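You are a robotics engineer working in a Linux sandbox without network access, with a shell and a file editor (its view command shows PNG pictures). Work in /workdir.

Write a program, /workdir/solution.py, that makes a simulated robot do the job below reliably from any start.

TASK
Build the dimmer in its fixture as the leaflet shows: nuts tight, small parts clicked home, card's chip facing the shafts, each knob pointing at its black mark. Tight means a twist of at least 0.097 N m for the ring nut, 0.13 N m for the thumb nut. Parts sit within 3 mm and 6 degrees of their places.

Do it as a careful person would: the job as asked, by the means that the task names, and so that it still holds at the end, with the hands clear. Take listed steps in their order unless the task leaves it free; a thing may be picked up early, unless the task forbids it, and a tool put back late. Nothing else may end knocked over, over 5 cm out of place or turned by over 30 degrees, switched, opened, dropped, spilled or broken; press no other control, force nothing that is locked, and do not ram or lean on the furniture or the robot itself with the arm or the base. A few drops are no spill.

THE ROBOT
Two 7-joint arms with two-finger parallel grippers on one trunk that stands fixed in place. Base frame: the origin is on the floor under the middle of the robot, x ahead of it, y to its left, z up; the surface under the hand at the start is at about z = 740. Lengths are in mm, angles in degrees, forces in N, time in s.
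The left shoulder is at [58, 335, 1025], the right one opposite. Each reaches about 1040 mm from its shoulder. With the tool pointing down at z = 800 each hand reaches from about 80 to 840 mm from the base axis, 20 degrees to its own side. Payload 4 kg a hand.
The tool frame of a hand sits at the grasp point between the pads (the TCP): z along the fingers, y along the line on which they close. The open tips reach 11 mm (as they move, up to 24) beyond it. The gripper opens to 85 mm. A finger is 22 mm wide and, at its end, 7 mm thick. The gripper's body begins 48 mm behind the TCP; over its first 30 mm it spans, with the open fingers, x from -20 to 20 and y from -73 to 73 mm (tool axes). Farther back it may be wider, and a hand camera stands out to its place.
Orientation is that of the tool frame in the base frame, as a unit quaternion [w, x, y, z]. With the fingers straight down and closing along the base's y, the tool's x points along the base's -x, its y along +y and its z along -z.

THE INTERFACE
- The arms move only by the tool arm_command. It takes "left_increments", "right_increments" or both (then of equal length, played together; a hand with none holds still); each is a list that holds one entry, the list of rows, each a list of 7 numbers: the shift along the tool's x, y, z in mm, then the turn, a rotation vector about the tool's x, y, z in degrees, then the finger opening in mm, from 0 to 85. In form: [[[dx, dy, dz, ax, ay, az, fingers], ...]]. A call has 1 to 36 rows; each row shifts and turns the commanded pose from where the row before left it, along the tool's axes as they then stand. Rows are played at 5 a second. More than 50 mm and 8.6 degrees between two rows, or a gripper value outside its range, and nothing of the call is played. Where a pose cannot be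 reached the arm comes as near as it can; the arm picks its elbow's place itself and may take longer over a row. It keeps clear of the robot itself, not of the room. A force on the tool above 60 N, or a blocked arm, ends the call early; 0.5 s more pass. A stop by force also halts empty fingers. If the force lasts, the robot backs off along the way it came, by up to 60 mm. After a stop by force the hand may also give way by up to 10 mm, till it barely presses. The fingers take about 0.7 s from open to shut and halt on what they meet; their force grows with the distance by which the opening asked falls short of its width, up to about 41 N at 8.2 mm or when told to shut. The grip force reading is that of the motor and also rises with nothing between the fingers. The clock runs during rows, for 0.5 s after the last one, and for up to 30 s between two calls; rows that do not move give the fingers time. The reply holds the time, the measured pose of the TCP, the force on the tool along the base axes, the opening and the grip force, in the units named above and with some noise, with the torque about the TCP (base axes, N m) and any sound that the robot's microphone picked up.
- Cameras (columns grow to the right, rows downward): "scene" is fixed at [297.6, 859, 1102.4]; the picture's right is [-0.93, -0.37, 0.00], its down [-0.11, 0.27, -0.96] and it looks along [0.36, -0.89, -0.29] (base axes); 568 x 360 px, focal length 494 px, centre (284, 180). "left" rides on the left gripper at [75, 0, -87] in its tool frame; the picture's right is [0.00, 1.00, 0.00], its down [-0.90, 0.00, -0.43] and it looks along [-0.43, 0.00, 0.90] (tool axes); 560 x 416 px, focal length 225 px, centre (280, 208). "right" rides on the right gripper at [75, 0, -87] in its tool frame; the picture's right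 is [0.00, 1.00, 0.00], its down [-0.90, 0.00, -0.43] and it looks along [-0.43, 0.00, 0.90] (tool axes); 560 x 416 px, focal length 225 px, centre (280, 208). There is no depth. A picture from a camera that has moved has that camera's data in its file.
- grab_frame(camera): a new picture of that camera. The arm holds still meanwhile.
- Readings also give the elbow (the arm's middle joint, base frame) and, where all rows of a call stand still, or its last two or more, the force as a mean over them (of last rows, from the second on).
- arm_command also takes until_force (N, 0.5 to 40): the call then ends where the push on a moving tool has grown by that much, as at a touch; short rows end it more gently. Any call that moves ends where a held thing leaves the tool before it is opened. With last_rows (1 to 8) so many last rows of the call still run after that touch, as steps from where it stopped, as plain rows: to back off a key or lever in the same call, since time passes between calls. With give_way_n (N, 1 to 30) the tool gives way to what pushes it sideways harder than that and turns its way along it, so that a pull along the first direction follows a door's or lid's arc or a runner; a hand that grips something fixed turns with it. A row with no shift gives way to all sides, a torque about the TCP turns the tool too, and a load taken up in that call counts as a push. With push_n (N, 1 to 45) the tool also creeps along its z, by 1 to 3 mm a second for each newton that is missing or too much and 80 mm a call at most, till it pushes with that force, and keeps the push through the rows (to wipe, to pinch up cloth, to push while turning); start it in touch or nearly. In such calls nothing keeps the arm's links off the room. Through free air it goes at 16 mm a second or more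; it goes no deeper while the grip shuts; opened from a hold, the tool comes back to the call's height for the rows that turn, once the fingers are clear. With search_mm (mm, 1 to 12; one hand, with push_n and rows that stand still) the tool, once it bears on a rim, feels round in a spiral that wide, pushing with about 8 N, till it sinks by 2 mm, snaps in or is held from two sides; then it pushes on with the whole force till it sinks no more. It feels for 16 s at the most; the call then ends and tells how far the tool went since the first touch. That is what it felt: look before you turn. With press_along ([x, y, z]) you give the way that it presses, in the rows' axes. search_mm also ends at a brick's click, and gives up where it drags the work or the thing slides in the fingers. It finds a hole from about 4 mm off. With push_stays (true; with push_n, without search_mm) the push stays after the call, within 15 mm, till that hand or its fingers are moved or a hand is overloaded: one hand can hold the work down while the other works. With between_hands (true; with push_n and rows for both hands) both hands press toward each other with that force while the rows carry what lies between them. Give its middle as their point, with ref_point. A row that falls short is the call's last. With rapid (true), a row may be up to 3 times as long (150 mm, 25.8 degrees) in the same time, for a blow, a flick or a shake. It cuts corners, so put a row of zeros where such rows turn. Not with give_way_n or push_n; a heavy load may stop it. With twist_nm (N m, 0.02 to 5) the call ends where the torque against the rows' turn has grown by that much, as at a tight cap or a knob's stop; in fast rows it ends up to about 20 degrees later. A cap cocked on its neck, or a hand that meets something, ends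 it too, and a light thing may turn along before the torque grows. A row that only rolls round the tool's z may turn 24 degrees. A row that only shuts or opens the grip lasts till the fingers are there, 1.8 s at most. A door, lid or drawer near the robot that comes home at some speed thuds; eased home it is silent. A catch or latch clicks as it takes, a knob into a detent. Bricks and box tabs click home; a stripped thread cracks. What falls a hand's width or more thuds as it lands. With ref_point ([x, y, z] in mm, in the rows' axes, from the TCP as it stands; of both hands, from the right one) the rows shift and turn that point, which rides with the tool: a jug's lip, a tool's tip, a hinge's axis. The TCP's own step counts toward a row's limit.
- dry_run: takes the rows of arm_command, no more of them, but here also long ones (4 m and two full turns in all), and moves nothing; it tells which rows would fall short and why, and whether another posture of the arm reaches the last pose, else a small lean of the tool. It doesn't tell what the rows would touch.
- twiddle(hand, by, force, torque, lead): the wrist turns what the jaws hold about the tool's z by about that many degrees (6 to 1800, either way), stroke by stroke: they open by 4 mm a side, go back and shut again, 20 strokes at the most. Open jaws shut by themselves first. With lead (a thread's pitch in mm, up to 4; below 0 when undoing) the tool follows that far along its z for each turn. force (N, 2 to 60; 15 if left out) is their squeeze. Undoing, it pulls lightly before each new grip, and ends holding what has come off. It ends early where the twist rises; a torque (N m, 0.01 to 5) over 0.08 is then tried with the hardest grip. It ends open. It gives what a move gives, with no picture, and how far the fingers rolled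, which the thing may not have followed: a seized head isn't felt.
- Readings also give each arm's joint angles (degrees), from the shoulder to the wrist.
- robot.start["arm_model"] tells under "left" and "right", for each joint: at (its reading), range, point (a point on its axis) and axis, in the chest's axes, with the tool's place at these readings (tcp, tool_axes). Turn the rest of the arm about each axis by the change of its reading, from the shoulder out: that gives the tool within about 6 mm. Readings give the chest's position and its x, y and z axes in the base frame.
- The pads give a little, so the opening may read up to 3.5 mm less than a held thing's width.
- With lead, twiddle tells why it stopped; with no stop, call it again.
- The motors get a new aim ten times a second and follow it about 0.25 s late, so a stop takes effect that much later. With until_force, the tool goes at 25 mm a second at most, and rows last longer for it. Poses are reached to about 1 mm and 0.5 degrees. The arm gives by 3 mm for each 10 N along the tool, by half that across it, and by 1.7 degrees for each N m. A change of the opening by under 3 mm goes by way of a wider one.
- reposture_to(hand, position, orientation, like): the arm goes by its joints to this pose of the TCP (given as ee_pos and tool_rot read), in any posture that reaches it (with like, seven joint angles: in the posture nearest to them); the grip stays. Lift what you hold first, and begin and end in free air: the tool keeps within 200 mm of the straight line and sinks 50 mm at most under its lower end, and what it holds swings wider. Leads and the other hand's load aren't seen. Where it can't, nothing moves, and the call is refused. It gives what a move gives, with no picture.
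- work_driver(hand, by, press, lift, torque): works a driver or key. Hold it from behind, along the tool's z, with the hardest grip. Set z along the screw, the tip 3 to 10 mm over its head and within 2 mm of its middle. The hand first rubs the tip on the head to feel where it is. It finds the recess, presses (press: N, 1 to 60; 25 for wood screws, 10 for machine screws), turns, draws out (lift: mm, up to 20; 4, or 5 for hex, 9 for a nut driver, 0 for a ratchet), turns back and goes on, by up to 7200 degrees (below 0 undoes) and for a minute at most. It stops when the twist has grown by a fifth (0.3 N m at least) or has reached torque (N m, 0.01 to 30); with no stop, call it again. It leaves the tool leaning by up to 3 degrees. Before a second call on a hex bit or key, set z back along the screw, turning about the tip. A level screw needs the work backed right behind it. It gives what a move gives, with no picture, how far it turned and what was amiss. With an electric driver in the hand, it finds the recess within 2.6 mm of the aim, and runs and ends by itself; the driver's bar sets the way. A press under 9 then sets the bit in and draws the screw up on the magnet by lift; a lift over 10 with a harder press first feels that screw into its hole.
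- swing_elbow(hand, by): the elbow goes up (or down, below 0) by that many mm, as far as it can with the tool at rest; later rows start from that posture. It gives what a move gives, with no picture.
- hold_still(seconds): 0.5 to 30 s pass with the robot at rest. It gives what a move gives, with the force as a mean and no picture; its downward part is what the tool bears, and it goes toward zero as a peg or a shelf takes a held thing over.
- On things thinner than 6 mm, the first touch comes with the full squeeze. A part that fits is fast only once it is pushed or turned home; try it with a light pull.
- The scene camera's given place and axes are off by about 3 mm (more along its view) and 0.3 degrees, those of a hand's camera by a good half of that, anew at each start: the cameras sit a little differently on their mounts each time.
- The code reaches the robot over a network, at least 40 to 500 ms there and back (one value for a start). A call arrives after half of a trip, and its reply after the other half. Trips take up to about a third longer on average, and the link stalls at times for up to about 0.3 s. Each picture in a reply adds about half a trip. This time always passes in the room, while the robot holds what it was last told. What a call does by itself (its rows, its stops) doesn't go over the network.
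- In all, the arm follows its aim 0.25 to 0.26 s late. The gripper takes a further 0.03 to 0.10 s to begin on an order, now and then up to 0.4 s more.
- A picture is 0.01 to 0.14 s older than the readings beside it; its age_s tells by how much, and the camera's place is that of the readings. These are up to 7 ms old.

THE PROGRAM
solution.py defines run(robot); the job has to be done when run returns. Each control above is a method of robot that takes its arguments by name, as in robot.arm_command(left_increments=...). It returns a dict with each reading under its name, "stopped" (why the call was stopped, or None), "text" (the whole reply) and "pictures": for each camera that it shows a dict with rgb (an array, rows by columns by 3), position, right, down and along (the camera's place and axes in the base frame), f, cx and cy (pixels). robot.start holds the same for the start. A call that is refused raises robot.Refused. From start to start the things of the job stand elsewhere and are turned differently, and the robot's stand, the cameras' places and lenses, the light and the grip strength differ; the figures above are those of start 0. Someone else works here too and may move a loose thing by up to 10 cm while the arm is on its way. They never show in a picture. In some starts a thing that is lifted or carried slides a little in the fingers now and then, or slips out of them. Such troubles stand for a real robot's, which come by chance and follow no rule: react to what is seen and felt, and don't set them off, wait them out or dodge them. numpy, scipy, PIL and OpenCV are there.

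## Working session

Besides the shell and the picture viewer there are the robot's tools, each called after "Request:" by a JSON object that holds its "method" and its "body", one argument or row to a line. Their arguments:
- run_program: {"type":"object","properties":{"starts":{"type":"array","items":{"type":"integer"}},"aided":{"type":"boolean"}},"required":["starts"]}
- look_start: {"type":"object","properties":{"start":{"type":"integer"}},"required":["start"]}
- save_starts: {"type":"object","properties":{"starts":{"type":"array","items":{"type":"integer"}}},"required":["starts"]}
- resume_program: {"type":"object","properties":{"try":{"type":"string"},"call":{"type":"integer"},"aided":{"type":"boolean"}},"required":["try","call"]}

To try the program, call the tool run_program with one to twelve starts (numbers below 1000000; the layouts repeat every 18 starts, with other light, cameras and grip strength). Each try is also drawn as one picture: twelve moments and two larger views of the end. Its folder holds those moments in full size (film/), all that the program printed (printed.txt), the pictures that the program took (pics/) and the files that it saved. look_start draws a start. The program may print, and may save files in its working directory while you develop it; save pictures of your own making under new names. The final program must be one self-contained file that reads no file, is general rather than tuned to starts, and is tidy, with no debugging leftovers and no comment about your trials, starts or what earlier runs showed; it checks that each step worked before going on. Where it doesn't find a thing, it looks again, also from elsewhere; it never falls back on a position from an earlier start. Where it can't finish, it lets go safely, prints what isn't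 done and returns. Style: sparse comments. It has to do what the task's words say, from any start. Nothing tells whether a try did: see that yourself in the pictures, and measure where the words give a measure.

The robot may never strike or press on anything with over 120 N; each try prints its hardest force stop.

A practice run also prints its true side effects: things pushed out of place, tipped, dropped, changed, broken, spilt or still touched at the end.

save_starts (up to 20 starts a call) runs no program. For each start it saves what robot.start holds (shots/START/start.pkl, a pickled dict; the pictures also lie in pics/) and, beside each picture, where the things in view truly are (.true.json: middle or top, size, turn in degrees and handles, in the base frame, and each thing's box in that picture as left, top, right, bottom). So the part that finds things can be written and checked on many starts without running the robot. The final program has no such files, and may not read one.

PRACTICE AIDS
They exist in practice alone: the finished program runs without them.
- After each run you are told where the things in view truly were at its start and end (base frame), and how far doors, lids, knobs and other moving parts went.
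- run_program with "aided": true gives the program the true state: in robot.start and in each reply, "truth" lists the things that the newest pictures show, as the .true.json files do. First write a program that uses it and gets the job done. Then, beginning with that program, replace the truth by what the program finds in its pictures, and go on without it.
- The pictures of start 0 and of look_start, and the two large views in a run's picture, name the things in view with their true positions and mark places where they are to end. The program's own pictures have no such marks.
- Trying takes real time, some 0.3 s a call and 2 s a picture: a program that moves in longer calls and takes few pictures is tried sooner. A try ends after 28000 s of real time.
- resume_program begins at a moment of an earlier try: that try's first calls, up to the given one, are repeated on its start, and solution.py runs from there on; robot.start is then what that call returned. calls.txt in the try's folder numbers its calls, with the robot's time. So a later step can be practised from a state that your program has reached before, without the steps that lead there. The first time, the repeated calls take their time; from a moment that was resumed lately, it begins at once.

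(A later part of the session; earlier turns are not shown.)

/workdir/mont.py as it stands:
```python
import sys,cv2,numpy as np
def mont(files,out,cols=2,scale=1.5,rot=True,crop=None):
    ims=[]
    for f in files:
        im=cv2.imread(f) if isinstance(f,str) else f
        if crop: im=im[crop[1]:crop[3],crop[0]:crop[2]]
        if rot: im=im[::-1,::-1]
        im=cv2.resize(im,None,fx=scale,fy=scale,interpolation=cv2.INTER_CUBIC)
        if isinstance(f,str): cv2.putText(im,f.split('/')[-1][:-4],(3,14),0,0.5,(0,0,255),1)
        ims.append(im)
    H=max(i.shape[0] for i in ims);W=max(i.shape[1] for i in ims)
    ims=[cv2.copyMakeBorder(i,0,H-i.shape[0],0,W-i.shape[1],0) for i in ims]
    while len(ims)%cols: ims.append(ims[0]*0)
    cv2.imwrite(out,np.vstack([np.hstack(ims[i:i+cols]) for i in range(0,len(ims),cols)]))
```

```bash
cd /workdir && cat src/f_job.py src/z_dev.py d1.py skip.py quick.py
```

```text
# ---------------------------------------------------------------- the job

@dataclasses.dataclass
class Step:
    """A part and its seat on the base part; rim is the height over the seat at which it first can touch."""
    name: str
    kind: Kind
    base: Kind
    seat: np.ndarray
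    rim: float
    push: float = 0.0
    thread: float = 0.0
    pitch: float = 0.0
    torque: float = 0.0


MARK = 135.0
STEPS = [
    Step("board", board_kind, fixture_kind, flat(0, 0, 20), 7),
    Step("relay", relay_kind, board_kind, flat(13, 40, 2.5), 4.5, push=18),
    Step("card", card_kind, board_kind, flat(13, 0, 2), 5.3, push=14),
    Step("fuse", fuse_kind, board_kind, flat(13, -40, 9.5), 5, push=26),
    Step("cover", cover_kind, fixture_kind, flat(0, 0, 14), 55),
    *[Step(f"{side} thumb nut", thumb_kind, fixture_kind, flat(0, y, 44), 13, thread=4.8, pitch=0.8, torque=0.2)
      for side, y in (("left", STUD_Y), ("right", -STUD_Y))],
    *[Step(f"ring nut of the {colour} channel", ring_kind, board_kind, flat(SHAFT_X, y, 24), 25,
           thread=5.4, pitch=0.75, torque=0.15) for colour, y in CHANNELS.items()],
    *[Step(f"{colour} lens", lens_kinds[colour], cover_kind, flat(LENS_X, y, 24), 6, push=12)
      for colour, y in CHANNELS.items()],
    *[Step(f"{colour} knob", knob_kinds[colour], board_kind, flat(SHAFT_X, y, 35, MARK), 14, push=15)
      for colour, y in CHANNELS.items()],
]
IN_TRAY = {card_kind: flat(25, 45, 4), fuse_kind: flat(24.5, -45, 15.3)}
# Places to look from, beside the fixture: x, y outward, height, yaw, lean.
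STATIONS = [(-50, 215, 160, 10, 0), (50, 215, 150, 179, 25), (-95, 125, 160, -15, 0), (70, 335, 150, 170, 25),
            (-75, 345, 160, 35, 0), (70, 125, 150, 190, 30)]
FIXTURE_VIEWS = [(30, 50, 95, 0, 30), (20, 50, 110, 0, 0), (-10, 40, 110, 90, 0), (-30, 50, 110, 179, 12)]
PARK = (-120, 400, 160, 170, 0)
BENCH = np.array([600.0, 0.0, 740.0])


def clicked(reply):
    return "heard" in reply["text"] and any(word in reply["text"] for word in ("snap", "click"))


class Job:
    def __init__(self, robot):
        self.robot = robot
        self.arms = [Arm(robot, name) for name in ("left", "right")]
        self.middle = BENCH
        self.built, self.loose, self.views = [Thing(fixture_kind, np.eye(4))], [], []

    # ------------------------------------------------------------ moving

    def assembly(self, arm):
        return [Thing(thing.kind, arm.fixture @ thing.pose) for thing in self.built]

    def station(self, arm, x, y, height, yaw, lean):
        return arm.eased(downward(self.middle + (x, y * arm.side, height), yaw * arm.side, lean))

    def headroom(self, arm, T, P):
        """How far the tool has to rise from T for its points P to pass over everything."""
        P = apply(T, P)
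        rise = self.middle[2] + (30 if arm.load else 86) - P[:, 2].min()
        for shape, U in self.assembly(arm) + self.loose if arm.load else ():
            Q = apply(inv(U), P)
            over = ((Q > shape.bounds[0] - 25) & (Q < shape.bounds[1] + 25))[:, :2].all(1)
            if over.any():
                rise = max(rise, apply(U, shape.skin)[:, 2].max() + 12 - P[over, 2].min())
        return rise

    def route(self, arm, target):
        """Up, across at a safe height and down again, keeping away from the leaflet behind the fixture."""
        corners = []
        if apart(arm.aim, target) > 60 or arm.load:
            corners = [shifted(T, -X * max(T[0, 3] - self.middle[0] - 40, 0)) for T in (arm.aim, target)]
        path = arm.path([*corners, target], 28)
        P = gripper(round(max(arm.width, arm.fingers))).skin[::3]
        if arm.load:
            P = np.vstack([P, apply(arm.load.pose, arm.load.kind.shape.skin)])
        heights = np.array([T[2, 3] + self.headroom(arm, arm.eased(T, REACH + 2), P) for T in path])
        steps = abs(np.subtract.outer(*[np.arange(len(path))] * 2))
        heights = (heights - 14 * np.maximum(steps - 1, 0)).max(1)
        if not arm.load:
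            heights = np.maximum(heights, [T[2, 3] for T in path])
        return [arm.eased(pose((*T[:2, 3], z), T[:3, :3]), REACH + 2) for T, z in zip(path, heights)]

    def travel(self, arm, target, fingers=None):
        """Takes the tool to the target, or with a load to a place above it."""
        other = self.arms[arm is self.arms[0]]
        if apart(other.now, self.station(other, *PARK)) > 40:
            self.travel_alone(other, self.station(other, *PARK))
        self.travel_alone(arm, target, fingers)

    def travel_alone(self, arm, target, fingers=None):
        way = self.route(arm, target)
        reply = arm.go(*way, *[target] * (not arm.load), fingers=fingers, speed=32, rest=3)
        if reply["stopped"] or apart(arm.now, target) > 12:
            raise Trouble(f"the {arm.name} hand did not get to its place: {reply['stopped']}")

    def both_to(self, station):
        moves = {}
        for arm in self.arms:
            target = self.station(arm, *station)
            moves[arm] = arm.rows(self.route(arm, target) + [target], 85)
        together(moves, rest=3)

    # ------------------------------------------------------------ looking

    def find_fixture(self):
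        pictures = self.robot.start["pictures"]
        views = [View(arm.eye, pictures[arm.name], arm.width) for arm in self.arms]
        views.append(View(Eye(pictures["scene"], np.eye(4)), pictures["scene"]))
        for station in STATIONS:
            for T, _ in slab_guesses(fixture_kind, views, BENCH, 1):
                self.middle = T[:3, 3]
                if all(self.calibrate(arm, T) for arm in self.arms):
                    self.middle = np.mean([arm.fixture[:3, 3] for arm in self.arms], 0)
                    return
            self.middle = BENCH
            self.both_to(station)
            views = views[-4:] + [arm.look() for arm in self.arms]
        raise Trouble("the fixture was not found")

    def calibrate(self, arm, T):
        views = []
        for station in FIXTURE_VIEWS:
            self.travel(arm, self.station(arm, *station))
            views.append(arm.look())
        arm.eye.errors = np.zeros(7)
        arm.fixture = calibrate(arm.eye, sweep(FIXTURE, turned(T, range(-4, 5, 2)), grid(10, 1.5), views)[0], views)
        return support(FIXTURE, arm.fixture, views)[0] > 0.55

    def large(self, arm):
        return self.assembly(arm) + [thing for thing in self.loose if thing.kind.shape.radius > 50]

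    def survey(self, wanted):
        """Looks over the bench from one pair of places after another, till a part of this kind is seen."""
        self.loose, self.views = [], []
        for k in range(0, len(STATIONS), 2):
            views = []
            for station in STATIONS[k:k + 2]:
                self.both_to(station)
                views += [arm.look() for arm in self.arms]
            for kind in (tray_kind, cover_kind, board_kind):
                if all(thing.kind is not kind for thing in self.built + self.loose):
                    found = find_large(kind, views, self.middle, self.large(self.arms[0]))
                    self.loose += [found] if found and found.score > 0.45 else []
            self.note(find_small(views, self.middle, self.large(self.arms[0])))
            self.views = self.views or views
            if self.candidates(wanted):
                return
        raise Trouble(f"no {wanted.name} was found")

    def note(self, things):
        self.loose = [old for old in self.loose if old.kind not in SMALL
                      or all(apart(old.pose, new.pose) > 12 for new in things)] + things

    def candidates(self, kind):
        if kind in IN_TRAY:
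            return [Thing(kind, thing.pose @ IN_TRAY[kind]) for thing in self.loose if thing.kind is tray_kind]
        return sorted([thing for thing in self.loose if thing.kind is kind and thing.score > 0.55],
                      key=lambda thing: -min(thing.score, 0.75))

    def look_closely(self, arm, thing):
        """Renews what is known of the things around the part, and returns it as it now stands."""
        view = arm.look()
        for old in [old for old in self.loose if old.kind not in SMALL and apart(old.pose, thing.pose) < 100]:
            self.loose.remove(old)
            others = self.large(arm)
            new = settle_on(old.kind, old.pose, [view], others)
            if new.score < 0.5 and (old.kind is thing.kind or thing.kind in IN_TRAY):
                new = find_large(old.kind, [view], self.middle, others)
            self.loose.append(new if new and new.score > 0.45 else old)
            if self.loose[-1] is old and (old.kind is thing.kind or thing.kind in IN_TRAY):
                self.loose.pop()
        if thing in self.loose:
            self.loose.remove(thing)
        self.note(find_small([view], self.middle, self.large(arm), 150, thing.at))
        near = [new for new in self.candidates(thing.kind) if apart(new.pose, thing.pose) < 150]
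        return min(near, key=lambda new: apart(new.pose, thing.pose), default=None)

    # ------------------------------------------------------------ fetching

    def plan(self, thing, choices, goals, staging=False):
        fixed = self.assembly(self.arms[0])
        here = fixed + [other for other in self.loose if other is not thing]
        return choose(self.arms, choices, thing.pose, goals, here, here if staging else fixed)

    def fetch(self, kind, goals):
        """Picks up a part of this kind with a grip that suits one of the goals; returns the arm and that goal."""
        for _ in range(5):
            if not self.candidates(kind):
                self.survey(kind)
            thing = min(self.candidates(kind), key=lambda thing: apart(thing.pose, self.arms[0].fixture @ goals[0])
                        - 2000 * min(thing.score, 0.7))
            cost, arm, grip, goal = self.plan(thing, kind.grips, goals)
            spot = None
            if cost > 25 and kind not in IN_TRAY:
                cost, arm, grip, spot = self.plan_stop(thing, goals) or (cost, arm, grip, None)
            if arm is None:
                raise Trouble(f"the {kind.name} is out of reach")
            tool = thing.pose @ grip.tool
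            up = max(42, self.middle[2] + 56 + tip_depth(grip.width) - tool[2, 3])
            self.travel(arm, arm.eased(shifted(tool, Z * up)), min(grip.width + 24, 85))
            seen = self.look_closely(arm, thing)
            if seen is None:
                continue
            turn = wrap(heading(seen.pose[:3, 0]) - heading(thing.pose[:3, 0]))
            if kind.period == 180 and abs(turn) > 90:
                seen.pose, turn = turned(seen.pose, [180])[0], wrap(turn + 180)
            if apart(seen.pose, thing.pose) > 12 or abs(turn) > 15:
                continue
            self.take(arm, seen, grip)
            if spot is None:
                return arm, grip, goal
            self.put_down(arm, grip, arm.fixture @ spot)
        raise Trouble(f"the {kind.name} could not be picked up")

    def take(self, arm, thing, grip):
        tool = thing.pose @ grip.tool
        above = thing.kind.shape.bounds[1][2] - grip.tool[2, 3] + tip_depth(grip.width) + 6
        arm.go(arm.eased(shifted(tool, Z * min(above, arm.at[2] - tool[2, 3])), REACH + 2),
               fingers=grip.width + SPARE, speed=15, rest=3)
        arm.settle(tool, 0.9, 2, speed=5, until_force=5)
        if arm.reply["stopped"] or arm.error(tool)[0] > 2.5:
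            raise Trouble(f"the fingers did not get round the {thing.kind.name}")
        arm.grip(0)
        if not grip.width - 2.5 < arm.width < grip.width + 2:
            raise Trouble(f"the fingers closed to {arm.width} mm on the {thing.kind.name}")
        miss = apply(inv(arm.now), tool[:3, 3])
        arm.load = Thing(thing.kind, pose(miss * (1, 0, 1)) @ inv(grip.shut))
        self.loose = [other for other in self.loose if other is not thing]
        self.after_take(arm)
        arm.go(shifted(arm.aim, Z * 12), speed=4)
        self.check_grip(arm, grip)

    def after_take(self, arm):
        pass

    def check_grip(self, arm, grip):
        if arm.width < grip.width - 2.5 or "left the tool" in (arm.reply["stopped"] or ""):
            name, arm.load = arm.load.kind.name, None
            raise Trouble(f"the {name} slipped out of the fingers")

    def free_spots(self, thing):
        """Poses on the bench at which the survey showed nothing but bench, the handiest first."""
        low, high = thing.kind.shape.bounds
        P = np.array(list(itertools.product(np.arange(low[0] - 16, high[0] + 20, 8),
                                            np.arange(low[1] - 16, high[1] + 20, 8), [0])))
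        cells, share = seen_from_above(self.views, ("bench",), self.middle, 0)
        own = thing.kind.shape.distance(apply(inv(thing.pose), cells.reshape(-1, 3))).reshape(share.shape) < 6
        free, spots = (share > 0.3) | own, []
        for x, y, yaw in itertools.product(range(-180, 161, 20), range(-400, 381, 20), range(0, 180, 15)):
            T = flat(*self.middle + (x, y, 0), yaw)
            i, j = np.rint((apply(T, P) - cells[0, 0])[:, :2].T / CELL).astype(int)
            if free[i.clip(0, free.shape[0] - 1), j.clip(0, free.shape[1] - 1)].all():
                spots += turned(T, (0, 180))
        return sorted(spots, key=lambda T: apart(T, thing.pose) + 5 * max(
            min(np.linalg.norm((T[:3, 3] - arm.shoulder)[:2]) for arm in self.arms) - 640, 0))

    def plan_stop(self, thing, goals):
        """A plan for setting the part down where it can be gripped anew."""
        rough, tried = rough_grips(thing.kind), []
        for T in self.free_spots(thing):
            if len(tried) < 40 and all(apart(T, U) > 50 or between(T[:3, 0], U[:3, 0]) > 25 for U in tried):
                tried.append(T)
                plan = self.plan(thing, rough, [inv(self.arms[0].fixture) @ T], True)
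                self.loose.remove(thing)
                then = plan[1] and self.plan(Thing(thing.kind, T), thing.kind.grips, goals)
                self.loose.append(thing)
                if then and then[0] < 14:
                    return plan
        return None

    def put_down(self, arm, grip, T):
        tool = T @ inv(arm.load.pose)
        self.travel(arm, tool)
        self.check_grip(arm, grip)
        arm.go(shifted(tool, Z * 20), speed=10)
        arm.go(shifted(tool, -Z * 10), speed=2, until_force=4)
        self.loose.append(Thing(arm.load.kind, T))
        self.let_go(arm)

    def let_go(self, arm, up=45):
        arm.aim, arm.load = arm.now, None
        arm.grip(min(arm.width + RELEASE, 85))
        arm.go(shifted(arm.aim, Z * 6), arm.eased(shifted(arm.aim, Z * up), REACH + 2), speed=12, rest=3)

    # ------------------------------------------------------------ fitting

    def see_load(self, arm, view):
        kind, T = arm.load.kind, view.tool @ arm.load.pose
        if kind is not fuse_kind:
            frame = pose(apply(view.tool, Z * 18), T[:3, :3] @ rot(Z * heading(T[:3, :3].T @ view.tool[:3, 0])))
            U = fit(kind.shape, T, [view], (1, 0, 0, 0, 0.5 * (kind.period > 0), 0.5 * (kind.period > 0)), frame=frame)
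            T = U if apart(U, T) > 2 or kind.shape.radius > 50 else T
        if kind.shape is KNOB:
            angle, clearly = pointer(view, T)
            T = turned(T, [wrap(angle - heading(T[:3, 0])) * (clearly > 0.2)])[0]
        arm.load.pose = inv(view.tool) @ T

    def insert(self, arm, step, grip, turn):
        """Brings the held part onto its seat, or a nut onto its thread; returns the seat."""
        base = next(thing for thing in self.assembly(arm) if thing.kind is step.base).pose
        self.travel(arm, base @ step.seat @ turn @ inv(arm.load.pose))
        for attempt in range(3):
            self.check_grip(arm, grip)
            tool = base @ step.seat @ turn @ inv(arm.load.pose)
            arm.settle(arm.eased(shifted(tool, Z * (step.rim + 9)), REACH + 2), 1.5, 2, speed=5, until_force=5)
            self.check_grip(arm, grip)
            view = arm.look()
            self.see_load(arm, view)
            seat = base @ step.seat @ turn
            tool = seat @ inv(arm.load.pose)
            arm.settle(arm.eased(shifted(tool, Z * (step.rim + 3)), REACH + 4), 0.6, 3, speed=3)
            if self.press(arm, step, grip, tool, 2.5 + 1.5 * attempt):
                return seat
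            arm.go(shifted(arm.aim, Z * (tool[2, 3] + step.rim + 4 - arm.at[2])), speed=4)
        raise Trouble(f"the {step.name} did not go home")

    def press(self, arm, step, grip, tool, search):
        def gap():
            return arm.at[2] - tool[2, 3] - step.thread

        def push(**options):
            down = [float(v) for v in -arm.now[2, :3]]
            return arm.play([arm.still()] * (3 if options else 12), push_n=step.push or 9, press_along=down, **options)

        if step.rim > 40:
            arm.go(shifted(tool, Z * 30), speed=4, until_force=4, rest=2)
        heard = clicked(arm.go(shifted(tool, -Z * 2.5), speed=1.5, until_force=4))
        self.check_grip(arm, grip)
        if not heard and gap() > (step.rim - 1.3 if step.push else 1.5):
            heard = clicked(push(search_mm=search))
        if not heard and gap() < step.rim - 1.3 and (step.push or gap() > 1.5):
            heard = clicked(push())
        self.check_grip(arm, grip)
        return heard if step.push else gap() < 1.5

    def screw_down(self, step, seat):
        """Turns a nut till the twist has twice risen to the torque."""
        grip = step.kind.grips[0]
        low = 2.5 if step.kind is ring_kind else 4.5
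        arm = min(self.arms, key=lambda arm: arm.stretch(downward(apply(arm.fixture, seat[:3, 3]))))
        p = apply(arm.fixture, seat[:3, 3]) + Z * low
        depth, rolled, tight = tip_depth(grip.width), 0.0, 0

        def place(up):
            R = arm.eased(downward(p + Z * (up + depth), arm.bearing(p) + 255), REACH + 2)[:3, :3]
            return pose(p + Z * up - R[:, 2] * depth, R)

        self.travel(arm, place(45), grip.width + SPARE)
        for _ in range(10):
            left = step.thread - step.pitch * rolled / 360
            arm.settle(place(max(left, 1.0)), 0.7, 3, fingers=grip.width + SPARE, speed=5, until_force=5)
            if arm.reply["stopped"]:
                break
            reply = arm.read(self.robot.twiddle(hand=arm.name, by=900, lead=step.pitch, torque=step.torque))
            arm.aim, arm.fingers = arm.now, min(arm.width, 85)
            rolled += abs(reply["fingers rolled"])
            tight = tight + 1 if "torque asked" in (reply["stopped"] or "") else 0
            if (tight > 1 and abs(reply["fingers rolled"]) < 30) or left < -1.5:
                break
        self.let_go(arm)
        if tight < 2:
            raise Trouble(f"the {step.name} did not come tight")

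    def do(self, step):
        kind = step.kind
        turns = [flat(0, 0, 0, a) for a in range(0, 360, 360 if kind.shape is KNOB else kind.period or 15)]
        base = next(thing for thing in self.built if thing.kind is step.base).pose
        goals = [base @ step.seat @ turn for turn in turns]
        arm, grip, goal = self.fetch(kind, goals)
        seat = self.insert(arm, step, grip, inv(base @ step.seat) @ goal)
        self.let_go(arm)
        self.check(arm, step, seat)
        if step.thread:
            self.screw_down(step, self.built[-1].pose)

    def check(self, arm, step, seat):
        view = arm.look()
        if step.kind.shape.radius > 50:
            seat = fit(step.kind.shape, seat, [view], (0.5, 0.5, 0, 0, 0, 0.3), others=self.assembly(arm))
        self.built.append(Thing(step.kind, inv(arm.fixture) @ seat))

    def back_off(self):
        for arm in self.arms:
            if arm.at[2] < self.middle[2] + 110:
                self.let_go(arm, 30)
            arm.load = None
        self.loose = []


def run(robot):
    job, left = Job(robot), list(STEPS)
    try:
        job.find_fixture()
        while left:
            for attempt in range(4):
                try:
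                    job.do(left[0])
                    break
                except Trouble as trouble:
                    print(f"{left[0].name}: {trouble}")
                    job.back_off()
            else:
                raise Trouble(f"gave up on the {left[0].name}")
            left.pop(0)
    except Trouble as trouble:
        print(f"{trouble}; not done:", ", ".join(step.name for step in left))
    job.both_to(PARK)
import pickle as _pk, os as _os, time as _tm
np.set_printoptions(precision=2, suppress=True, linewidth=200)
_out = open('out.txt', 'w')
def say(*a): print(*a, file=_out, flush=True)
def six(T): return np.concatenate([T[:3, 3], rotvec(T)])
class Recorder:
    def __init__(s, robot, n=0):
        s.robot, s.start, s.Refused, s.n, s.pics = robot, robot.start, robot.Refused, n, 0
        s.file = open('calls.pkl', 'wb'); _pk.dump(('start', {}, robot.start), s.file); s.file.flush(); s.truth = {}
    def __getattr__(s, name):
        def call(**kw):
            try: r = getattr(s.robot, name)(**kw)
            except s.Refused as e:
                say('   REFUSED', name, e); _pk.dump((name, kw, str(e)), s.file); raise
            s.n += 1
            keep = dict(r)
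            if r.get('pictures'): keep['pictures'] = {c: {**p, 'rgb': cv2.imencode('.png', p['rgb'][..., ::-1])[1]} for c, p in r['pictures'].items()}
            _pk.dump((name, kw, keep), s.file); s.file.flush()
            opt = ' '.join(f'{k[0]}{len(v[0])}' if k.endswith('increments') else f'{k}={v}' for k, v in kw.items() if k not in ('position', 'orientation'))
            line = f'   #{s.n} {name[:3]} {opt}'
            if name == 'grab_frame': line += f' pic{s.pics}'; s.pics += 1
            hands = [h for h in ('left', 'right') if h + '_increments' in kw or kw.get('hand') == h]
            if 't' in r:
                line += f" t={r['t']}"
                for h in hands if len(hands) == 1 else []: line += f" {r[h+'_ee_pos']} F{r[h+'_force']} w{r[h+'_width']} g{r[h+'_grasp_force']}"
            if r.get('stopped'): line += ' STOP ' + str(r['stopped'])
            extra = [l for l in r.get('text', '').split('\n') if l.strip() and not l.startswith(('left_', 'right_', 't:', 'chest', 'left ', 'right ')) and l != r.get('stopped') and l not in str(r.get('stopped'))]
            if name != 'grab_frame' and extra: line += ' | ' + ' | '.join(extra)
            say(line.replace('the force on the tool changed by as much as was asked', 'force').replace("; the commanded pose now lies on the row's line, as far along as the tool got", ' [line]').replace('; the commanded pose is now the measured one', ' [meas]').replace('stopped in ', '').replace(' (right hand)', '').replace(' (left hand)', ''))
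            return r
        return call
import traceback as _tb
QUICK=False
_truth=[None]
def _tname(n): return n.replace(' lamp','').replace('blue relay','relay').replace('dimmer ','').replace('red driver ','').replace('ceramic ','')
def _cmp(kind,T):
    c=apply(T,(kind.shape.bounds[0]+kind.shape.bounds[1])/2)
    L=[t for t in _truth[0] or [] if _tname(t['name'])==kind.name]
    if not L: return ''
    t=min(L,key=lambda t:np.linalg.norm(c-t['centre']))
    y=wrap(t['yaw']+(-135 if kind.shape is KNOB else 90)-heading(T[:3,0]))
    return f" TRUE d={np.round(t['centre']-c,1)} yaw={y if kind.period or kind.shape is KNOB else 0:.0f} tilt={t.get('tilt')}"
def _wrap(cls,name,after=None,before=None):
    f=getattr(cls,name)
    def g(*a,**k):
        t0=_tm.process_time(); b=before(*a,**k) if before else None
        r=f(*a,**k)
        if after: after(r,b,_tm.process_time()-t0,*a,**k)
        return r
    setattr(cls,name,g)
_look=Arm.look
def _look2(self):
    r=self.robot.grab_frame(camera=self.name); _truth[0]=r.get('truth'); picture=r['pictures'][self.name]
    self.eye.mounts = self.eye.mounts[-14:] + [inv(self.now) @ camera_pose(picture)]
    v=View(self.eye, picture, self.width); self.last=v
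    _pk.dump(('meta',dict(arm=self.name,errors=self.eye.errors,mount=self.eye.mount,width=self.width,fixture=self.fixture,now=self.now,load=self.load and (self.load.kind.name,self.load.pose),
        built=[(t.kind.name,t.pose) for t in _job[0].built],loose=[(t.kind.name,t.pose,t.score) for t in _job[0].loose],caller=[f.name for f in _tb.extract_stack() if f.name not in ('g','_look2','<listcomp>')][-3:]),None),self.robot.file); self.robot.file.flush()
    return v
Arm.look=_look2
_job=[None]
_wrap(Job,'calibrate',lambda r,b,dt,j,a,T: say('>> cal',a.name,r,six(a.fixture),a.eye.errors))
_wrap(Job,'survey',lambda r,b,dt,j,w: say('>> survey',w.name,f'{dt:.0f}s',[(t.kind.name,*map(int,t.at[:2]),int(t.score*100)) for t in j.loose]))
_wrap(Job,'look_closely',lambda r,b,dt,j,a,t: say('>> hover',a.name,t.kind.name,f'{dt:.1f}s',None if r is None else f'{six(inv(t.pose)@r.pose)[[0,1,2,5]]} s={r.score:.2f}'+_cmp(t.kind,r.pose)))
_wrap(Job,'plan_stop',lambda r,b,dt,j,t,g: say('>> STOP plan',r and (r[0],r[1].name,six(r[3]))))
_wrap(Job,'take',before=lambda j,a,t,g: say('>> take',a.name,t.kind.name,t.at,f'w={g.width} cost={g.cost:.1f} lean={between(g.tool[:3,2],-Z):.0f} yaw={a.split(t.pose@g.tool)[1]:.0f} stretch={a.stretch(t.pose@g.tool):.0f}'))
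def _after_take(j,a):
    v=a.look(); say('>> taken',a.width,a.reply[a.name+'_grasp_force'],_cmp(a.load.kind,v.tool@a.load.pose))
Job.after_take=_after_take
_wrap(Job,'see_load',lambda r,b,dt,j,a,v: say('>> inhand',a.load.pose[:3,3]-b[:3,3],rotvec(a.load.pose@inv(b)),'sup %.2f %d'%support(a.load.kind.shape,v.tool@a.load.pose,[v]),_cmp(a.load.kind,v.tool@a.load.pose)),lambda j,a,v:a.load.pose.copy())
_wrap(Job,'press',lambda r,b,dt,j,a,s,g,T,n: say('>> press',s.name,r,a.at-T[:3,3],f"{a.reply['t']-b:.0f}s"),lambda j,a,*x:a.reply['t'])
def _chk(r,b,dt,j,a,s,seat):
    T=a.fixture@j.built[-1].pose; say('>> check',six(inv(seat)@T)[[0,1,5]],'sup %.2f %d'%support(s.kind.shape,T,[a.last],j.assembly(a)[:-1]),_cmp(s.kind,T),pointer(a.last,T) if s.kind.shape is KNOB else '')
_wrap(Job,'check',_chk)
_wrap(Job,'do',before=lambda j,s: say('>> ====',s.name,'t=',max(a.reply['t'] for a in j.arms),'call',j.robot.n,_tm.strftime('%H:%M:%S'),f'cpu={_tm.process_time():.0f}'))
_init=Job.__init__
def _init2(s,r): _init(s,r); _job[0]=s
Job.__init__=_init2
def _quick(j,step,seat): pass
_print=print
def print(*a,**k):
    if 'file' in k: _print(*a,**k)
    else: _print(*a); _print('>> !!',*a,file=_out,flush=True)
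_run=run
def run(robot):
    if QUICK: Job.screw_down=_quick
    try: _run(Recorder(robot))
    except Exception: say('>> CRASH',_tb.format_exc())
    say('>> END',_tm.strftime('%H:%M:%S'),f'cpu={_tm.process_time():.0f}')
def _run(robot):
    job = Job(robot)
    job.find_fixture()
    for step in STEPS:
        for attempt in range(2):
            try:
                n=len(job.built); job.do(step); break
            except (Trouble,robot.Refused) as trouble:
                print(f"{step.name}: {trouble}")
                for a in job.arms:
                    if a.at[2]<job.middle[2]+170: a.look()
                job.back_off()
                for a in job.arms:
                    if a.at[2]<job.middle[2]+170: a.look()
                if len(job.built)>n: break
        else:
            print('SKIPPED',step.name)
            if step.kind.shape.radius>50: break
    job.both_to(PARK)
QUICK=True
```

View /workdir/start0/pics/000_scene.png

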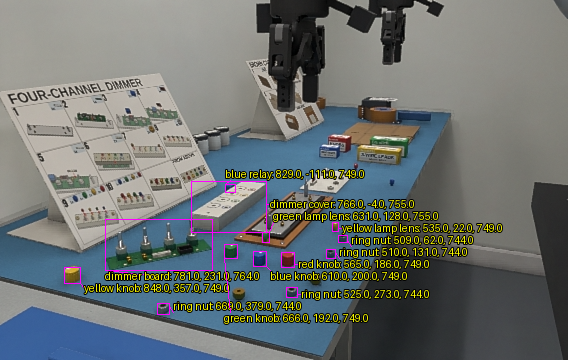

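```bash
cd /workdir && cat rp.py lib.py lg.sh raw.sh; ls runs; ls runs/016_start8 runs/016_start8/film; ./lg.sh 016_start8 | head -90 | cut -c1-220
```

```text
from lib import *
KN={k.name:k for k in (fixture_kind,tray_kind,cover_kind,board_kind,card_kind,fuse_kind,*SMALL)}
def tname(n): return n.replace(' lamp','').replace('blue relay','relay').replace('dimmer ','').replace('red driver ','').replace('ceramic ','')
def calls(run):
    f=open(f'/workdir/runs/{run}/calls.pkl','rb')
    while 1:
        try: yield pickle.load(f)
        except (EOFError,pickle.UnpicklingError): return
def pics(run,want=lambda i,m:True):
    i=-1; n=-1
    for name,kw,r in calls(run):
        if name=='meta':
            if want(i,kw):
                p=dict(last['pictures'][kw['arm']]); p['rgb']=cv2.imdecode(p['rgb'],1)[...,::-1]
                e=Eye.__new__(Eye); e.mounts=[kw['mount']]; e.errors=kw['errors']
                v=View(e,p,kw['width']); v.i=i; v.n=n; v.meta=kw; v.truth=last.get('truth') or []; v.F=kw['fixture']; v.caller=kw['caller']; v.run=run
                if v.F is not None:
                    v.built=[Thing(KN[k],v.F@T) for k,T in kw['built']]; v.loose=[Thing(KN[k],T,s) for k,T,s in kw['loose']]
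                    v.large=v.built+[t for t in v.loose if t.kind.shape.radius>50]
                v.load=kw['load'] and Thing(KN[kw['load'][0]],v.tool@kw['load'][1])
                yield v
        else:
            n+=1
            if name=='grab_frame': i+=1; last=r
def true(v,kind,near):
    L=[t for t in v.truth if tname(t['name'])==kind.name]
    return min(L,key=lambda t:np.linalg.norm(near-t['centre']),default=None)
PAL=np.array([(255,0,255),(255,255,255),(0,0,0),(90,90,90),(0,0,255),(0,128,255),(0,255,255),(0,200,0),(255,0,0),(200,150,100)],np.uint8)
def labs(v,u,r=30,size=200):
    x,y=np.maximum(np.asarray(u).astype(int)-r,0); return cv2.resize(PAL[v.labels[y:y+2*r,x:x+2*r]],(size,size),interpolation=0)
def crop(v,u,r=30,size=200,items=None):
    return draw(v,items or [(KNOB,flat(0,0,0))],size,box=(*(u-r),*(u+r)),plain=not items)
"""dev: loads src into one namespace + drawing"""
import glob,pickle,os,sys,time
for _f in sorted(glob.glob('/workdir/src/[a-y]*.py')): exec(compile(open(_f).read(),_f,'exec'))
from mont import mont
np.set_printoptions(precision=2,suppress=True,linewidth=160)
def draw(view,items,size=420,pad=12,box=None,others=(),plain=False):
    V=[view.visible(s,T,others) for s,T in items]
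    u=np.vstack([v[1] for v in V]); n=np.vstack([v[2] for v in V])
    if box is None:
        uu=u if len(u) else np.vstack([view.project(apply(T,s.points)) for s,T in items])
        lo=uu.min(0)-pad; hi=uu.max(0)+pad
    else: lo,hi=np.array(box[:2],float),np.array(box[2:],float)
    s=size/max(hi-lo); W,H=((hi-lo)*s).astype(int)
    im=cv2.warpAffine(np.ascontiguousarray(view.rgb[...,::-1]),np.array([[s,0,-lo[0]*s],[0,s,-lo[1]*s]]),(int(W),int(H)),flags=cv2.INTER_CUBIC)
    if not plain:
      for a,b in zip((u-lo)*s,n[:,::-1]*(1,-1)): cv2.line(im,tuple(((a-1.5*b)*8).astype(int)),tuple(((a+1.5*b)*8).astype(int)),(255,0,255),1,cv2.LINE_AA,3)
    return im
def label(im,t):
    im=np.ascontiguousarray(im); cv2.putText(im,str(t),(3,13),0,.45,(0,0,0),3); cv2.putText(im,str(t),(3,13),0,.45,(255,255,255),1); return im
def show(ims,cols=4,out='v/a.png'): mont(ims,'/workdir/'+out,cols=cols,scale=1,rot=False)
def six(T): return np.concatenate([T[:3,3],rotvec(T)])
#!/bin/bash
# lg.sh RUN [pattern]
grep -h -E "^>>|^Trace|^  File|Error" /workdir/runs/$1/out.txt | grep -E "${2:-.}" | sed -e 's/^>> //' -e 's/  */ /g' -e 's/\[ /[/g' -e 's/ \]/]/g' | cut -c1-${3:-220}
#!/bin/bash
# raw.sh RUN FROM TO [width]
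sed -n "/$2/,/$3/p" /workdir/runs/$1/out.txt | sed -e 's/press_along=\[[^]]*\]//' -e 's/  */ /g' -e 's/, / /g' -e 's/\[ /[/g' -e 's/it sank and bears again or is held from two sides/sank/' -e 's/tool went since the first touch://' -e 's/until_force/uf/' -e 's/ gra camera=[a-z]*//' | grep -v "^>> survey" | cut -c1-${4:-170}
002_start0
003_start0
005_start0
005_start1
005_start11
005_start13
005_start14
005_start16
005_start17
005_start2
005_start3
005_start5
005_start6
005_start9
006_start12
006_start16
007_start12
008_start12
009_start12
010_start12
011_start12
012_start12
013_start12
015_start0
016_start1
016_start10
016_start11
016_start16
016_start2
016_start3
016_start4
016_start5
016_start6
016_start7
016_start8
016_start9
runs/016_start8:
calls.pkl
calls.txt
film
film.png
out.txt
pics
printed.txt
solution.py

runs/016_start8/film:
00_0s.png
01_40s.png
02_87s.png
03_129s.png
04_189s.png
05_271s.png
06_549s.png
07_916s.png
08_1297s.png
09_1555s.png
10_1848s.png
11_2141s.png
cal left True [639.53 40.62 739.91 0.14 0.05 -0.01] [0.55 0.94 -0.97 -0.25 0.1 -0.08 1.29]
cal right True [640.27 41.27 739.72 0.15 -0.01 -0.17] [-0.1 -0.77 -0.55 -0.28 0.1 0.25 0.39]
==== board t= 53.1 call 18 22:08:43 cpu=4
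survey board 6s [('tray', 639, -228, 82), ('cover', 796, 49, 65), ('board', 821, 297, 76), ('ring nut', 653, 254, 100), ('yellow lens', 562, 2, 100), ('red knob', 722, 274, 97), ('blue knob', 742, 363, 95), ('thumb nut',
hover left board 0.6s [0.46 0.33 0. -0.14] s=0.68 TRUE d=[0.2 -0.7 -0.3] yaw=-0 tilt=0
take left board [821.82 297.75 739.81] w=16.5 cost=3.0 lean=10 yaw=215 stretch=713
taken 16.7 33.9 TRUE d=[-0.1 -0. -0.1] yaw=-0 tilt=0
inhand [0.48 0.1 0.13] [0.12 0.29 -0.7] sup 0.60 155 TRUE d=[-0.3 -0.3 0.8] yaw=-1 tilt=0
press board True [-0.41 -0.16 0.13] 3s
check [-0.7 0.42 -0.17] sup 0.72 168 TRUE d=[0.1 -0.9 -0.4] yaw=0 tilt=0 
==== relay t= 120.0 call 44 22:10:05 cpu=11
hover left relay 0.7s [-0.71 -2.19 -0. 0.39] s=0.89 TRUE d=[0.4 -0.2 0.2] yaw=178 tilt=0
take left relay [487.6 36.19 739.81] w=19 cost=0.0 lean=0 yaw=159 stretch=522
taken 19.2 33.8 TRUE d=[1.4 -0.7 0.4] yaw=-180 tilt=2
inhand [0. -0. 0.] [-0. -0. 0.] sup 0.44 28 TRUE d=[1.8 -0. 0.6] yaw=-180 tilt=2
press relay True [-0.59 -0.46 -0.88] 8s
check [0. 0. -0.] sup 0.77 45 TRUE d=[1. -0.9 -0.5] yaw=-180 tilt=1 
==== card t= 161.0 call 63 22:11:01 cpu=12
hover right card 0.4s [0.2 -0.39 -0. -0.23] s=1.00 TRUE d=[-0.3 -1. -0.3] yaw=0 tilt=0
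take right card [665.29 -184.04 743.81] w=3.6 cost=0.0 lean=0 yaw=270 stretch=625
taken 3.4 29.4 TRUE d=[0.6 -2.2 -0.] yaw=0 tilt=1
inhand [0. -0. 0.] [0. 0. -0.] sup 0.53 36 TRUE d=[0.4 -2.5 -0.1] yaw=-0 tilt=1
press card True [0.63 -0.11 -0.01] 3s
check [0. 0. 0.] sup 0.41 48 TRUE d=[0.4 -1.5 -0.2] yaw=-1 tilt=0 
==== fuse t= 199.5 call 80 22:11:44 cpu=13
hover right fuse 0.4s [0.6 0.08 -0. 0.34] s=1.00 TRUE d=[-0.8 -1. -0.1] yaw=0 tilt=9
take right fuse [664.8 -273.96 755.11] w=32 cost=1.0 lean=5 yaw=180 stretch=638
taken 31.9 34.0 TRUE d=[0.8 -1. -0.3] yaw=-0 tilt=9
inhand [-0. 0. -0.] [-0. -0. 0.] sup 0.00 0 TRUE d=[0.5 -1.2 0.1] yaw=-1 tilt=9
press fuse True [-1.14 -4.27 0.49] 8s
check [0. 0. 0.] sup 0.00 0 TRUE d=[-1.3 -2.5 0.9] yaw=0 tilt=10 
==== cover t= 242.9 call 100 22:12:46 cpu=14
hover left cover 0.6s [0.02 -0.82 0. -0.03] s=0.74 TRUE d=[0.8 0.3 0.2] yaw=-0 tilt=0
take left cover [796.16 48.74 739.81] w=58 cost=7.0 lean=35 yaw=274 stretch=728
taken 57.8 33.5 TRUE d=[-0.2 0.3 0.7] yaw=0 tilt=0
inhand [-1.83 0. 1.29] [0.03 -0.09 0.04] sup 0.55 310 TRUE d=[0.7 2.4 1.] yaw=-0 tilt=1
press cover True [-0.76 -2.53 0.26] 13s
check [-1.35 -0.09 -0.14] sup 0.66 276 TRUE d=[0.8 0.5 0.1] yaw=0 tilt=0 
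==== left thumb nut t= 292.7 call 119 22:13:55 cpu=15
hover left thumb nut 0.6s [-0.69 0.33 -0. 0.] s=0.93
take left thumb nut [541.59 214.92 739.81] w=17.6 cost=0.0 lean=0 yaw=105 stretch=498
taken 17.7 34.3 
inhand [0. -0. 0.] [-0. 0. -0.] sup 0.54 41 
press left thumb nut True [-0.18 0.11 4.16] 7s
check [0. 0. 0.] sup 0.36 56 
==== right thumb nut t= 542.3 call 156 22:20:09 cpu=17
hover left thumb nut 0.4s [-0.32 0.21 -0. 0.] s=0.91
take left thumb nut [547.53 310.79 739.81] w=17.6 cost=0.0 lean=0 yaw=105 stretch=491
taken 17.8 34.0 
inhand [0. 0. 0.] [-0. 0. -0.] sup 0.87 41 
press right thumb nut True [-0.47 0.85 4.65] 3s
check [0. 0. 0.] sup 0.38 56 
==== ring nut of the red channel t= 797.9 call 194 22:26:43 cpu=19
hover left ring nut 0.5s [0.61 0.77 0. 0.] s=0.95 TRUE d=[0.9 -1. -0.3] yaw=0 tilt=0
take left ring nut [491.05 125.04 739.81] w=14.6 cost=0.0 lean=0 yaw=105 stretch=480
taken 14.7 34.1 TRUE d=[0.8 -1. 1.] yaw=0 tilt=0
inhand [0. -0. 0.] [-0. 0. 0.] sup 0.77 51 TRUE d=[0.2 -0.9 -0.1] yaw=0 tilt=1
press ring nut of the red channel True [0.3 -0.55 5.34] 5s
check [0. 0. -0.] sup 0.33 65 TRUE d=[0.9 -1. 5.4] yaw=0 tilt=0 
==== ring nut of the yellow channel t= 1047.5 call 230 22:34:00 cpu=24
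hover left ring nut 0.6s [-0.8 0.14 0. -0.] s=0.95 TRUE d=[0.5 -0.8 -0.3] yaw=0 tilt=0
take left ring nut [652.44 254.8 739.81] w=14.6 cost=0.0 lean=0 yaw=105 stretch=599
taken 14.6 33.8 TRUE d=[-0.2 -0.7 0.5] yaw=0 tilt=0
inhand [-0. 0. -0.] [0. -0. 0.] sup 0.64 51 TRUE d=[0.3 -0.3 0.6] yaw=0 tilt=0
press ring nut of the yellow channel True [0.72 -0.69 5.75] 4s
check [0. -0. -0.] sup 0.34 65 TRUE d=[1. -1. 6.5] yaw=0 tilt=0 
==== ring nut of the green channel t= 1288.3 call 263 22:40:23 cpu=28
hover left ring nut 0.4s [0.48 0.08 0. 0.] s=0.95 TRUE d=[-0.1 -1.1 -0.3] yaw=0 tilt=0
take left ring nut [580.02 256.14 739.81] w=14.6 cost=0.0 lean=0 yaw=105 stretch=528
taken 14.8 33.5 TRUE d=[-0.2 -0.8 -0.4] yaw=0 tilt=0
inhand [0. 0. 0.] [0. 0. -0.] sup 0.72 51 TRUE d=[0.1 -1.1 0.] yaw=0 tilt=0
press ring nut of the green channel True [0.22 -0. 5.94] 5s
check [0. -0. -0.] sup 0.39 65 TRUE d=[0.1 -1. 6.6] yaw=0 tilt=0 
==== ring nut of the blue channel t= 1526.1 call 294 22:47:28 cpu=32
hover left ring nut 0.4s [-0.07 -0.01 0. -0.] s=0.95 TRUE d=[0.7 -1.1 -0.3] yaw=0 tilt=0
take left ring nut [504.26 318.11 739.81] w=14.6 cost=0.0 lean=0 yaw=105 stretch=447
taken 14.7 33.6 TRUE d=[0.6 -1.1 0.6] yaw=0 tilt=0
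inhand [-0. 0. -0.] [-0. -0. -0.] sup 0.72 51 TRUE d=[-0.2 -1. 0.4] yaw=0 tilt=0
press ring nut of the blue channel True [0.61 -0.23 5.85] 5s
check [0. -0. -0.] sup 0.38 65 TRUE d=[0.2 -1. 6.7] yaw=0 tilt=0 
==== red lens t= 1780.0 call 331 22:54:34 cpu=36
hover left red lens 0.5s [-0.98 -0.87 -0. -0.] s=0.95 TRUE d=[0.3 -1.3 0.3] yaw=0 tilt=0
take left red lens [544.69 -105.72 739.81] w=12 cost=0.0 lean=0 yaw=90 stretch=654
taken 12.1 33.7 TRUE d=[-0.6 -0.9 0.4] yaw=0 tilt=2
inhand [-0. -0. 0.] [-0. 0. 0.] sup 0.60 25 TRUE d=[0.3 -0.9 0.3] yaw=0 tilt=2
press red lens True [0.51 0.86 -0.23] 6s
check [0. 0. 0.] sup 0.63 39 TRUE d=[0.6 -0.4 0.1] yaw=0 tilt=0 
==== yellow lens t= 1830.8 call 349 22:55:36 cpu=45
hover left yellow lens 0.7s [-0.11 1.01 0. 0.] s=0.93 TRUE d=[0.7 -1.1 0.3] yaw=0 tilt=0
take left yellow lens [562.3 3.12 739.81] w=12 cost=0.0 lean=0 yaw=90 stretch=602
```

View /workdir/runs/016_start8/film.png

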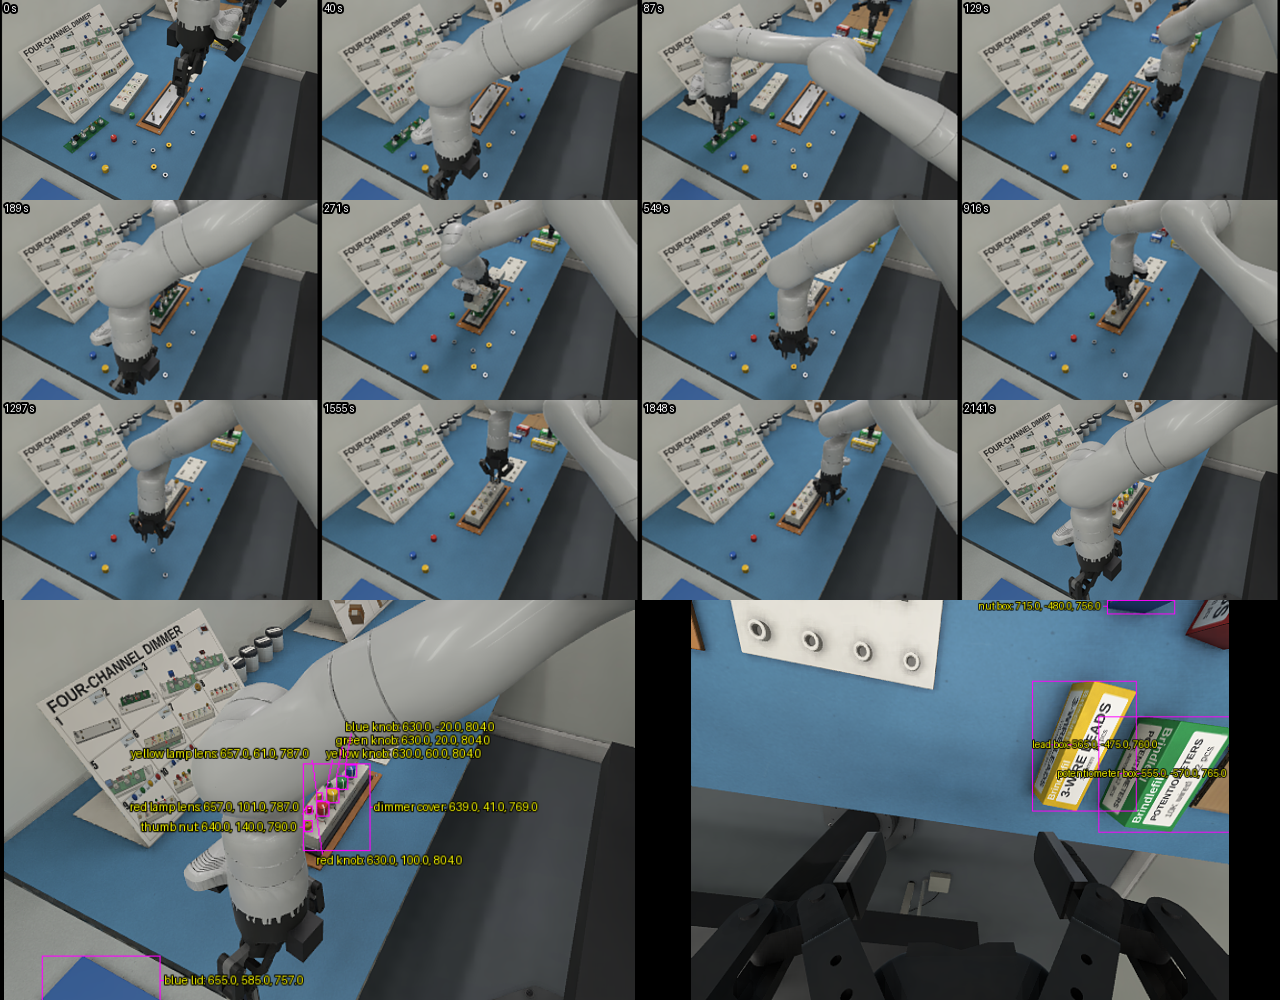

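```bash
cd /workdir && ./raw.sh 016_start8 "==== fuse" "==== cover" 230; ./raw.sh 016_start8 "==== left thumb" "==== right thumb" 260 | tail -22
```

```text
>> ==== fuse t= 199.5 call 80 22:11:44 cpu=13
 #81 arm r20 t=205.2 [664.8 -273.0 818.4] F[-0.1 0.2 -0.2] w56.8 g0.1
 #82 pic24
>> hover right fuse 0.4s [0.6 0.08 -0. 0.34] s=1.00 TRUE d=[-0.8 -1. -0.1] yaw=0 tilt=9
>> take right fuse [664.8 -273.96 755.11] w=32 cost=1.0 lean=5 yaw=180 stretch=638
 #83 arm r6 t=208.3 [667.2 -273.6 786.8] F[0.4 0.3 -0.1] w40.9 g0.1
 #84 arm r5 uf=5 t=210.3 [666.8 -274.3 777.6] F[-0.7 -0.3 0.1] w40.9 g0.0
 #85 arm r4 uf=5 t=212.0 [666.9 -274.3 777.8] F[-0.1 -0.4 -0.8] w40.9 g0.1
 #86 arm r2 t=213.7 [666.9 -274.4 777.8] F[-0.8 0.2 0.1] w31.9 g34.0
 #87 pic25
>> taken 31.9 34.0 TRUE d=[0.8 -1. -0.3] yaw=-0 tilt=9
 #88 arm r3 t=215.9 [665.7 -274.4 790.5] F[-0.1 -1.2 0.3] w31.9 g33.8
 #89 arm r16 t=220.1 [655.3 -0.8 844.7] F[-0.9 -0.3 -0.1] w31.9 g33.3
 #90 arm r11 uf=5 t=223.2 [651.2 3.5 807.5] F[1.4 -0.3 -0.3] w31.9 g33.8
 #91 arm r4 uf=5 t=225.0 [654.5 1.7 805.4] F[-0.3 0.0 0.8] w31.9 g33.7
 #92 pic26
>> inhand [-0. 0. -0.] [-0. -0. 0.] sup 0.00 0 TRUE d=[0.5 -1.2 0.1] yaw=-1 tilt=9
 #93 arm r5 t=227.5 [654.8 1.8 800.9] F[-0.9 0.7 0.6] w31.9 g33.3
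 #94 arm r4 t=229.2 [654.8 1.9 800.8] F[0.1 -0.7 0.4] w31.9 g33.9
 #95 arm r4 t=230.9 [654.9 2.0 799.8] F[-0.6 -0.1 1.3] w31.9 g33.7
 #96 arm r7 uf=4 t=232.9 [656.3 1.4 797.8] F[1.0 0.3 1.2] w31.9 g33.9 STOP row 5: force [line]
 #97 arm r3 push_n=26 search_mm=2.5 t=238.8 [653.3 -2.8 792.3] F[0.1 -0.2 0.4] w31.9 g34.2 STOP row 3: sank [meas] | the right  [-3.0 -4.0 -5.2] | heard: snap
>> press fuse True [-1.14 -4.27 0.49] 8s
 #98 arm r2 t=240.4 [653.6 -3.6 791.5] F[-0.2 -2.6 -0.1] w36.8 g0.0
 #99 arm r8 t=242.9 [653.7 -2.5 836.4] F[-0.1 -0.5 0.4] w36.8 g0.0
 #100 pic27
>> check [0. 0. 0.] sup 0.00 0 TRUE d=[-1.3 -2.5 0.9] yaw=0 tilt=10 
>> ==== cover t= 242.9 call 100 22:12:46 cpu=14
 #137 arm l8 t=334.1 [638.8 139.9 861.6] F[0.5 0.3 0.2] w22.6 g0.1
 #138 pic35
>> check [0. 0. 0.] sup 0.36 56 
 #139 arm l23 t=340.6 [639.3 140.2 858.8] F[-0.4 0.3 0.2] w26.7 g0.1
 #140 arm l12 uf=5 t=343.9 [639.2 139.9 817.4] F[0.3 -0.2 -0.8] w26.5 g0.1
 #141 arm l4 uf=5 t=345.7 [639.4 140.5 818.2] F[0.3 -0.2 -0.4] w27.0 g0.0
 #142 twi hand=left by=900 lead=0.8 torque=0.2 t=406.6 [640.4 140.5 816.4] F[0.1 -1.0 0.6] w27.7 g0.1 | fingers rolled: 900.0 | strokes: 6
 #143 arm l28 uf=5 t=413.2 [639.9 139.7 816.2] F[0.0 0.4 -0.4] w26.5 g0.0
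 #144 arm l4 uf=5 t=414.9 [640.3 141.0 816.3] F[-0.3 0.1 0.7] w26.5 g0.0
 #145 arm l4 uf=5 t=416.7 [639.7 139.7 816.6] F[0.7 -0.1 1.2] w26.5 g0.0
 #146 twi hand=left by=900 lead=0.8 torque=0.2 t=477.6 [640.6 140.4 814.7] F[-0.2 0.3 -0.7] w27.9 g0.1 | fingers rolled: 900.0 | strokes: 6
 #147 arm l28 uf=5 t=484.1 [640.9 140.2 815.0] F[0.0 0.5 0.0] w27.0 g0.1
 #148 arm l4 uf=5 t=485.9 [640.8 140.2 814.9] F[0.3 -0.2 0.3] w27.0 g0.0
 #149 arm l4 uf=5 t=487.6 [639.5 139.3 814.0] F[-0.3 0.5 -0.4] w27.0 g0.0
 #150 twi hand=left by=900 lead=0.8 torque=0.2 t=517.6 [640.3 139.9 813.4] F[-0.3 0.0 0.1] w26.6 g0.1 STOP the twist at the wrist rose to the torque asked for | fingers rolled: 376.0 | strokes: 4 | stopped: the twist at the wrist rose to the torque asked for
 #151 arm l24 uf=5 t=523.3 [640.1 139.8 813.2] F[0.0 -0.3 0.1] w26.6 g0.1
 #152 arm l4 uf=5 t=525.0 [640.1 139.8 813.2] F[0.4 -0.2 0.5] w26.6 g0.0
 #153 arm l4 uf=5 t=526.7 [640.8 140.2 814.2] F[0.8 -0.5 -1.0] w26.6 g0.0
 #154 twi hand=left by=900 lead=0.8 torque=0.2 t=538.3 [640.8 140.5 814.3] F[0.5 -0.3 -0.4] w26.6 g0.0 STOP the twist at the wrist rose to the torque asked for | fingers rolled: 2.0 | strokes: 2 | stopped: the twist at the wrist rose to the torque asked for
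 #155 arm l2 t=539.8 [640.7 140.5 814.3] F[-0.6 -0.5 0.0] w31.8 g0.0
 #156 arm l8 t=542.3 [641.2 140.3 858.7] F[0.2 0.5 1.0] w31.8 g0.1
>> ==== right thumb nut t= 542.3 call 156 22:20:09 cpu=17
```

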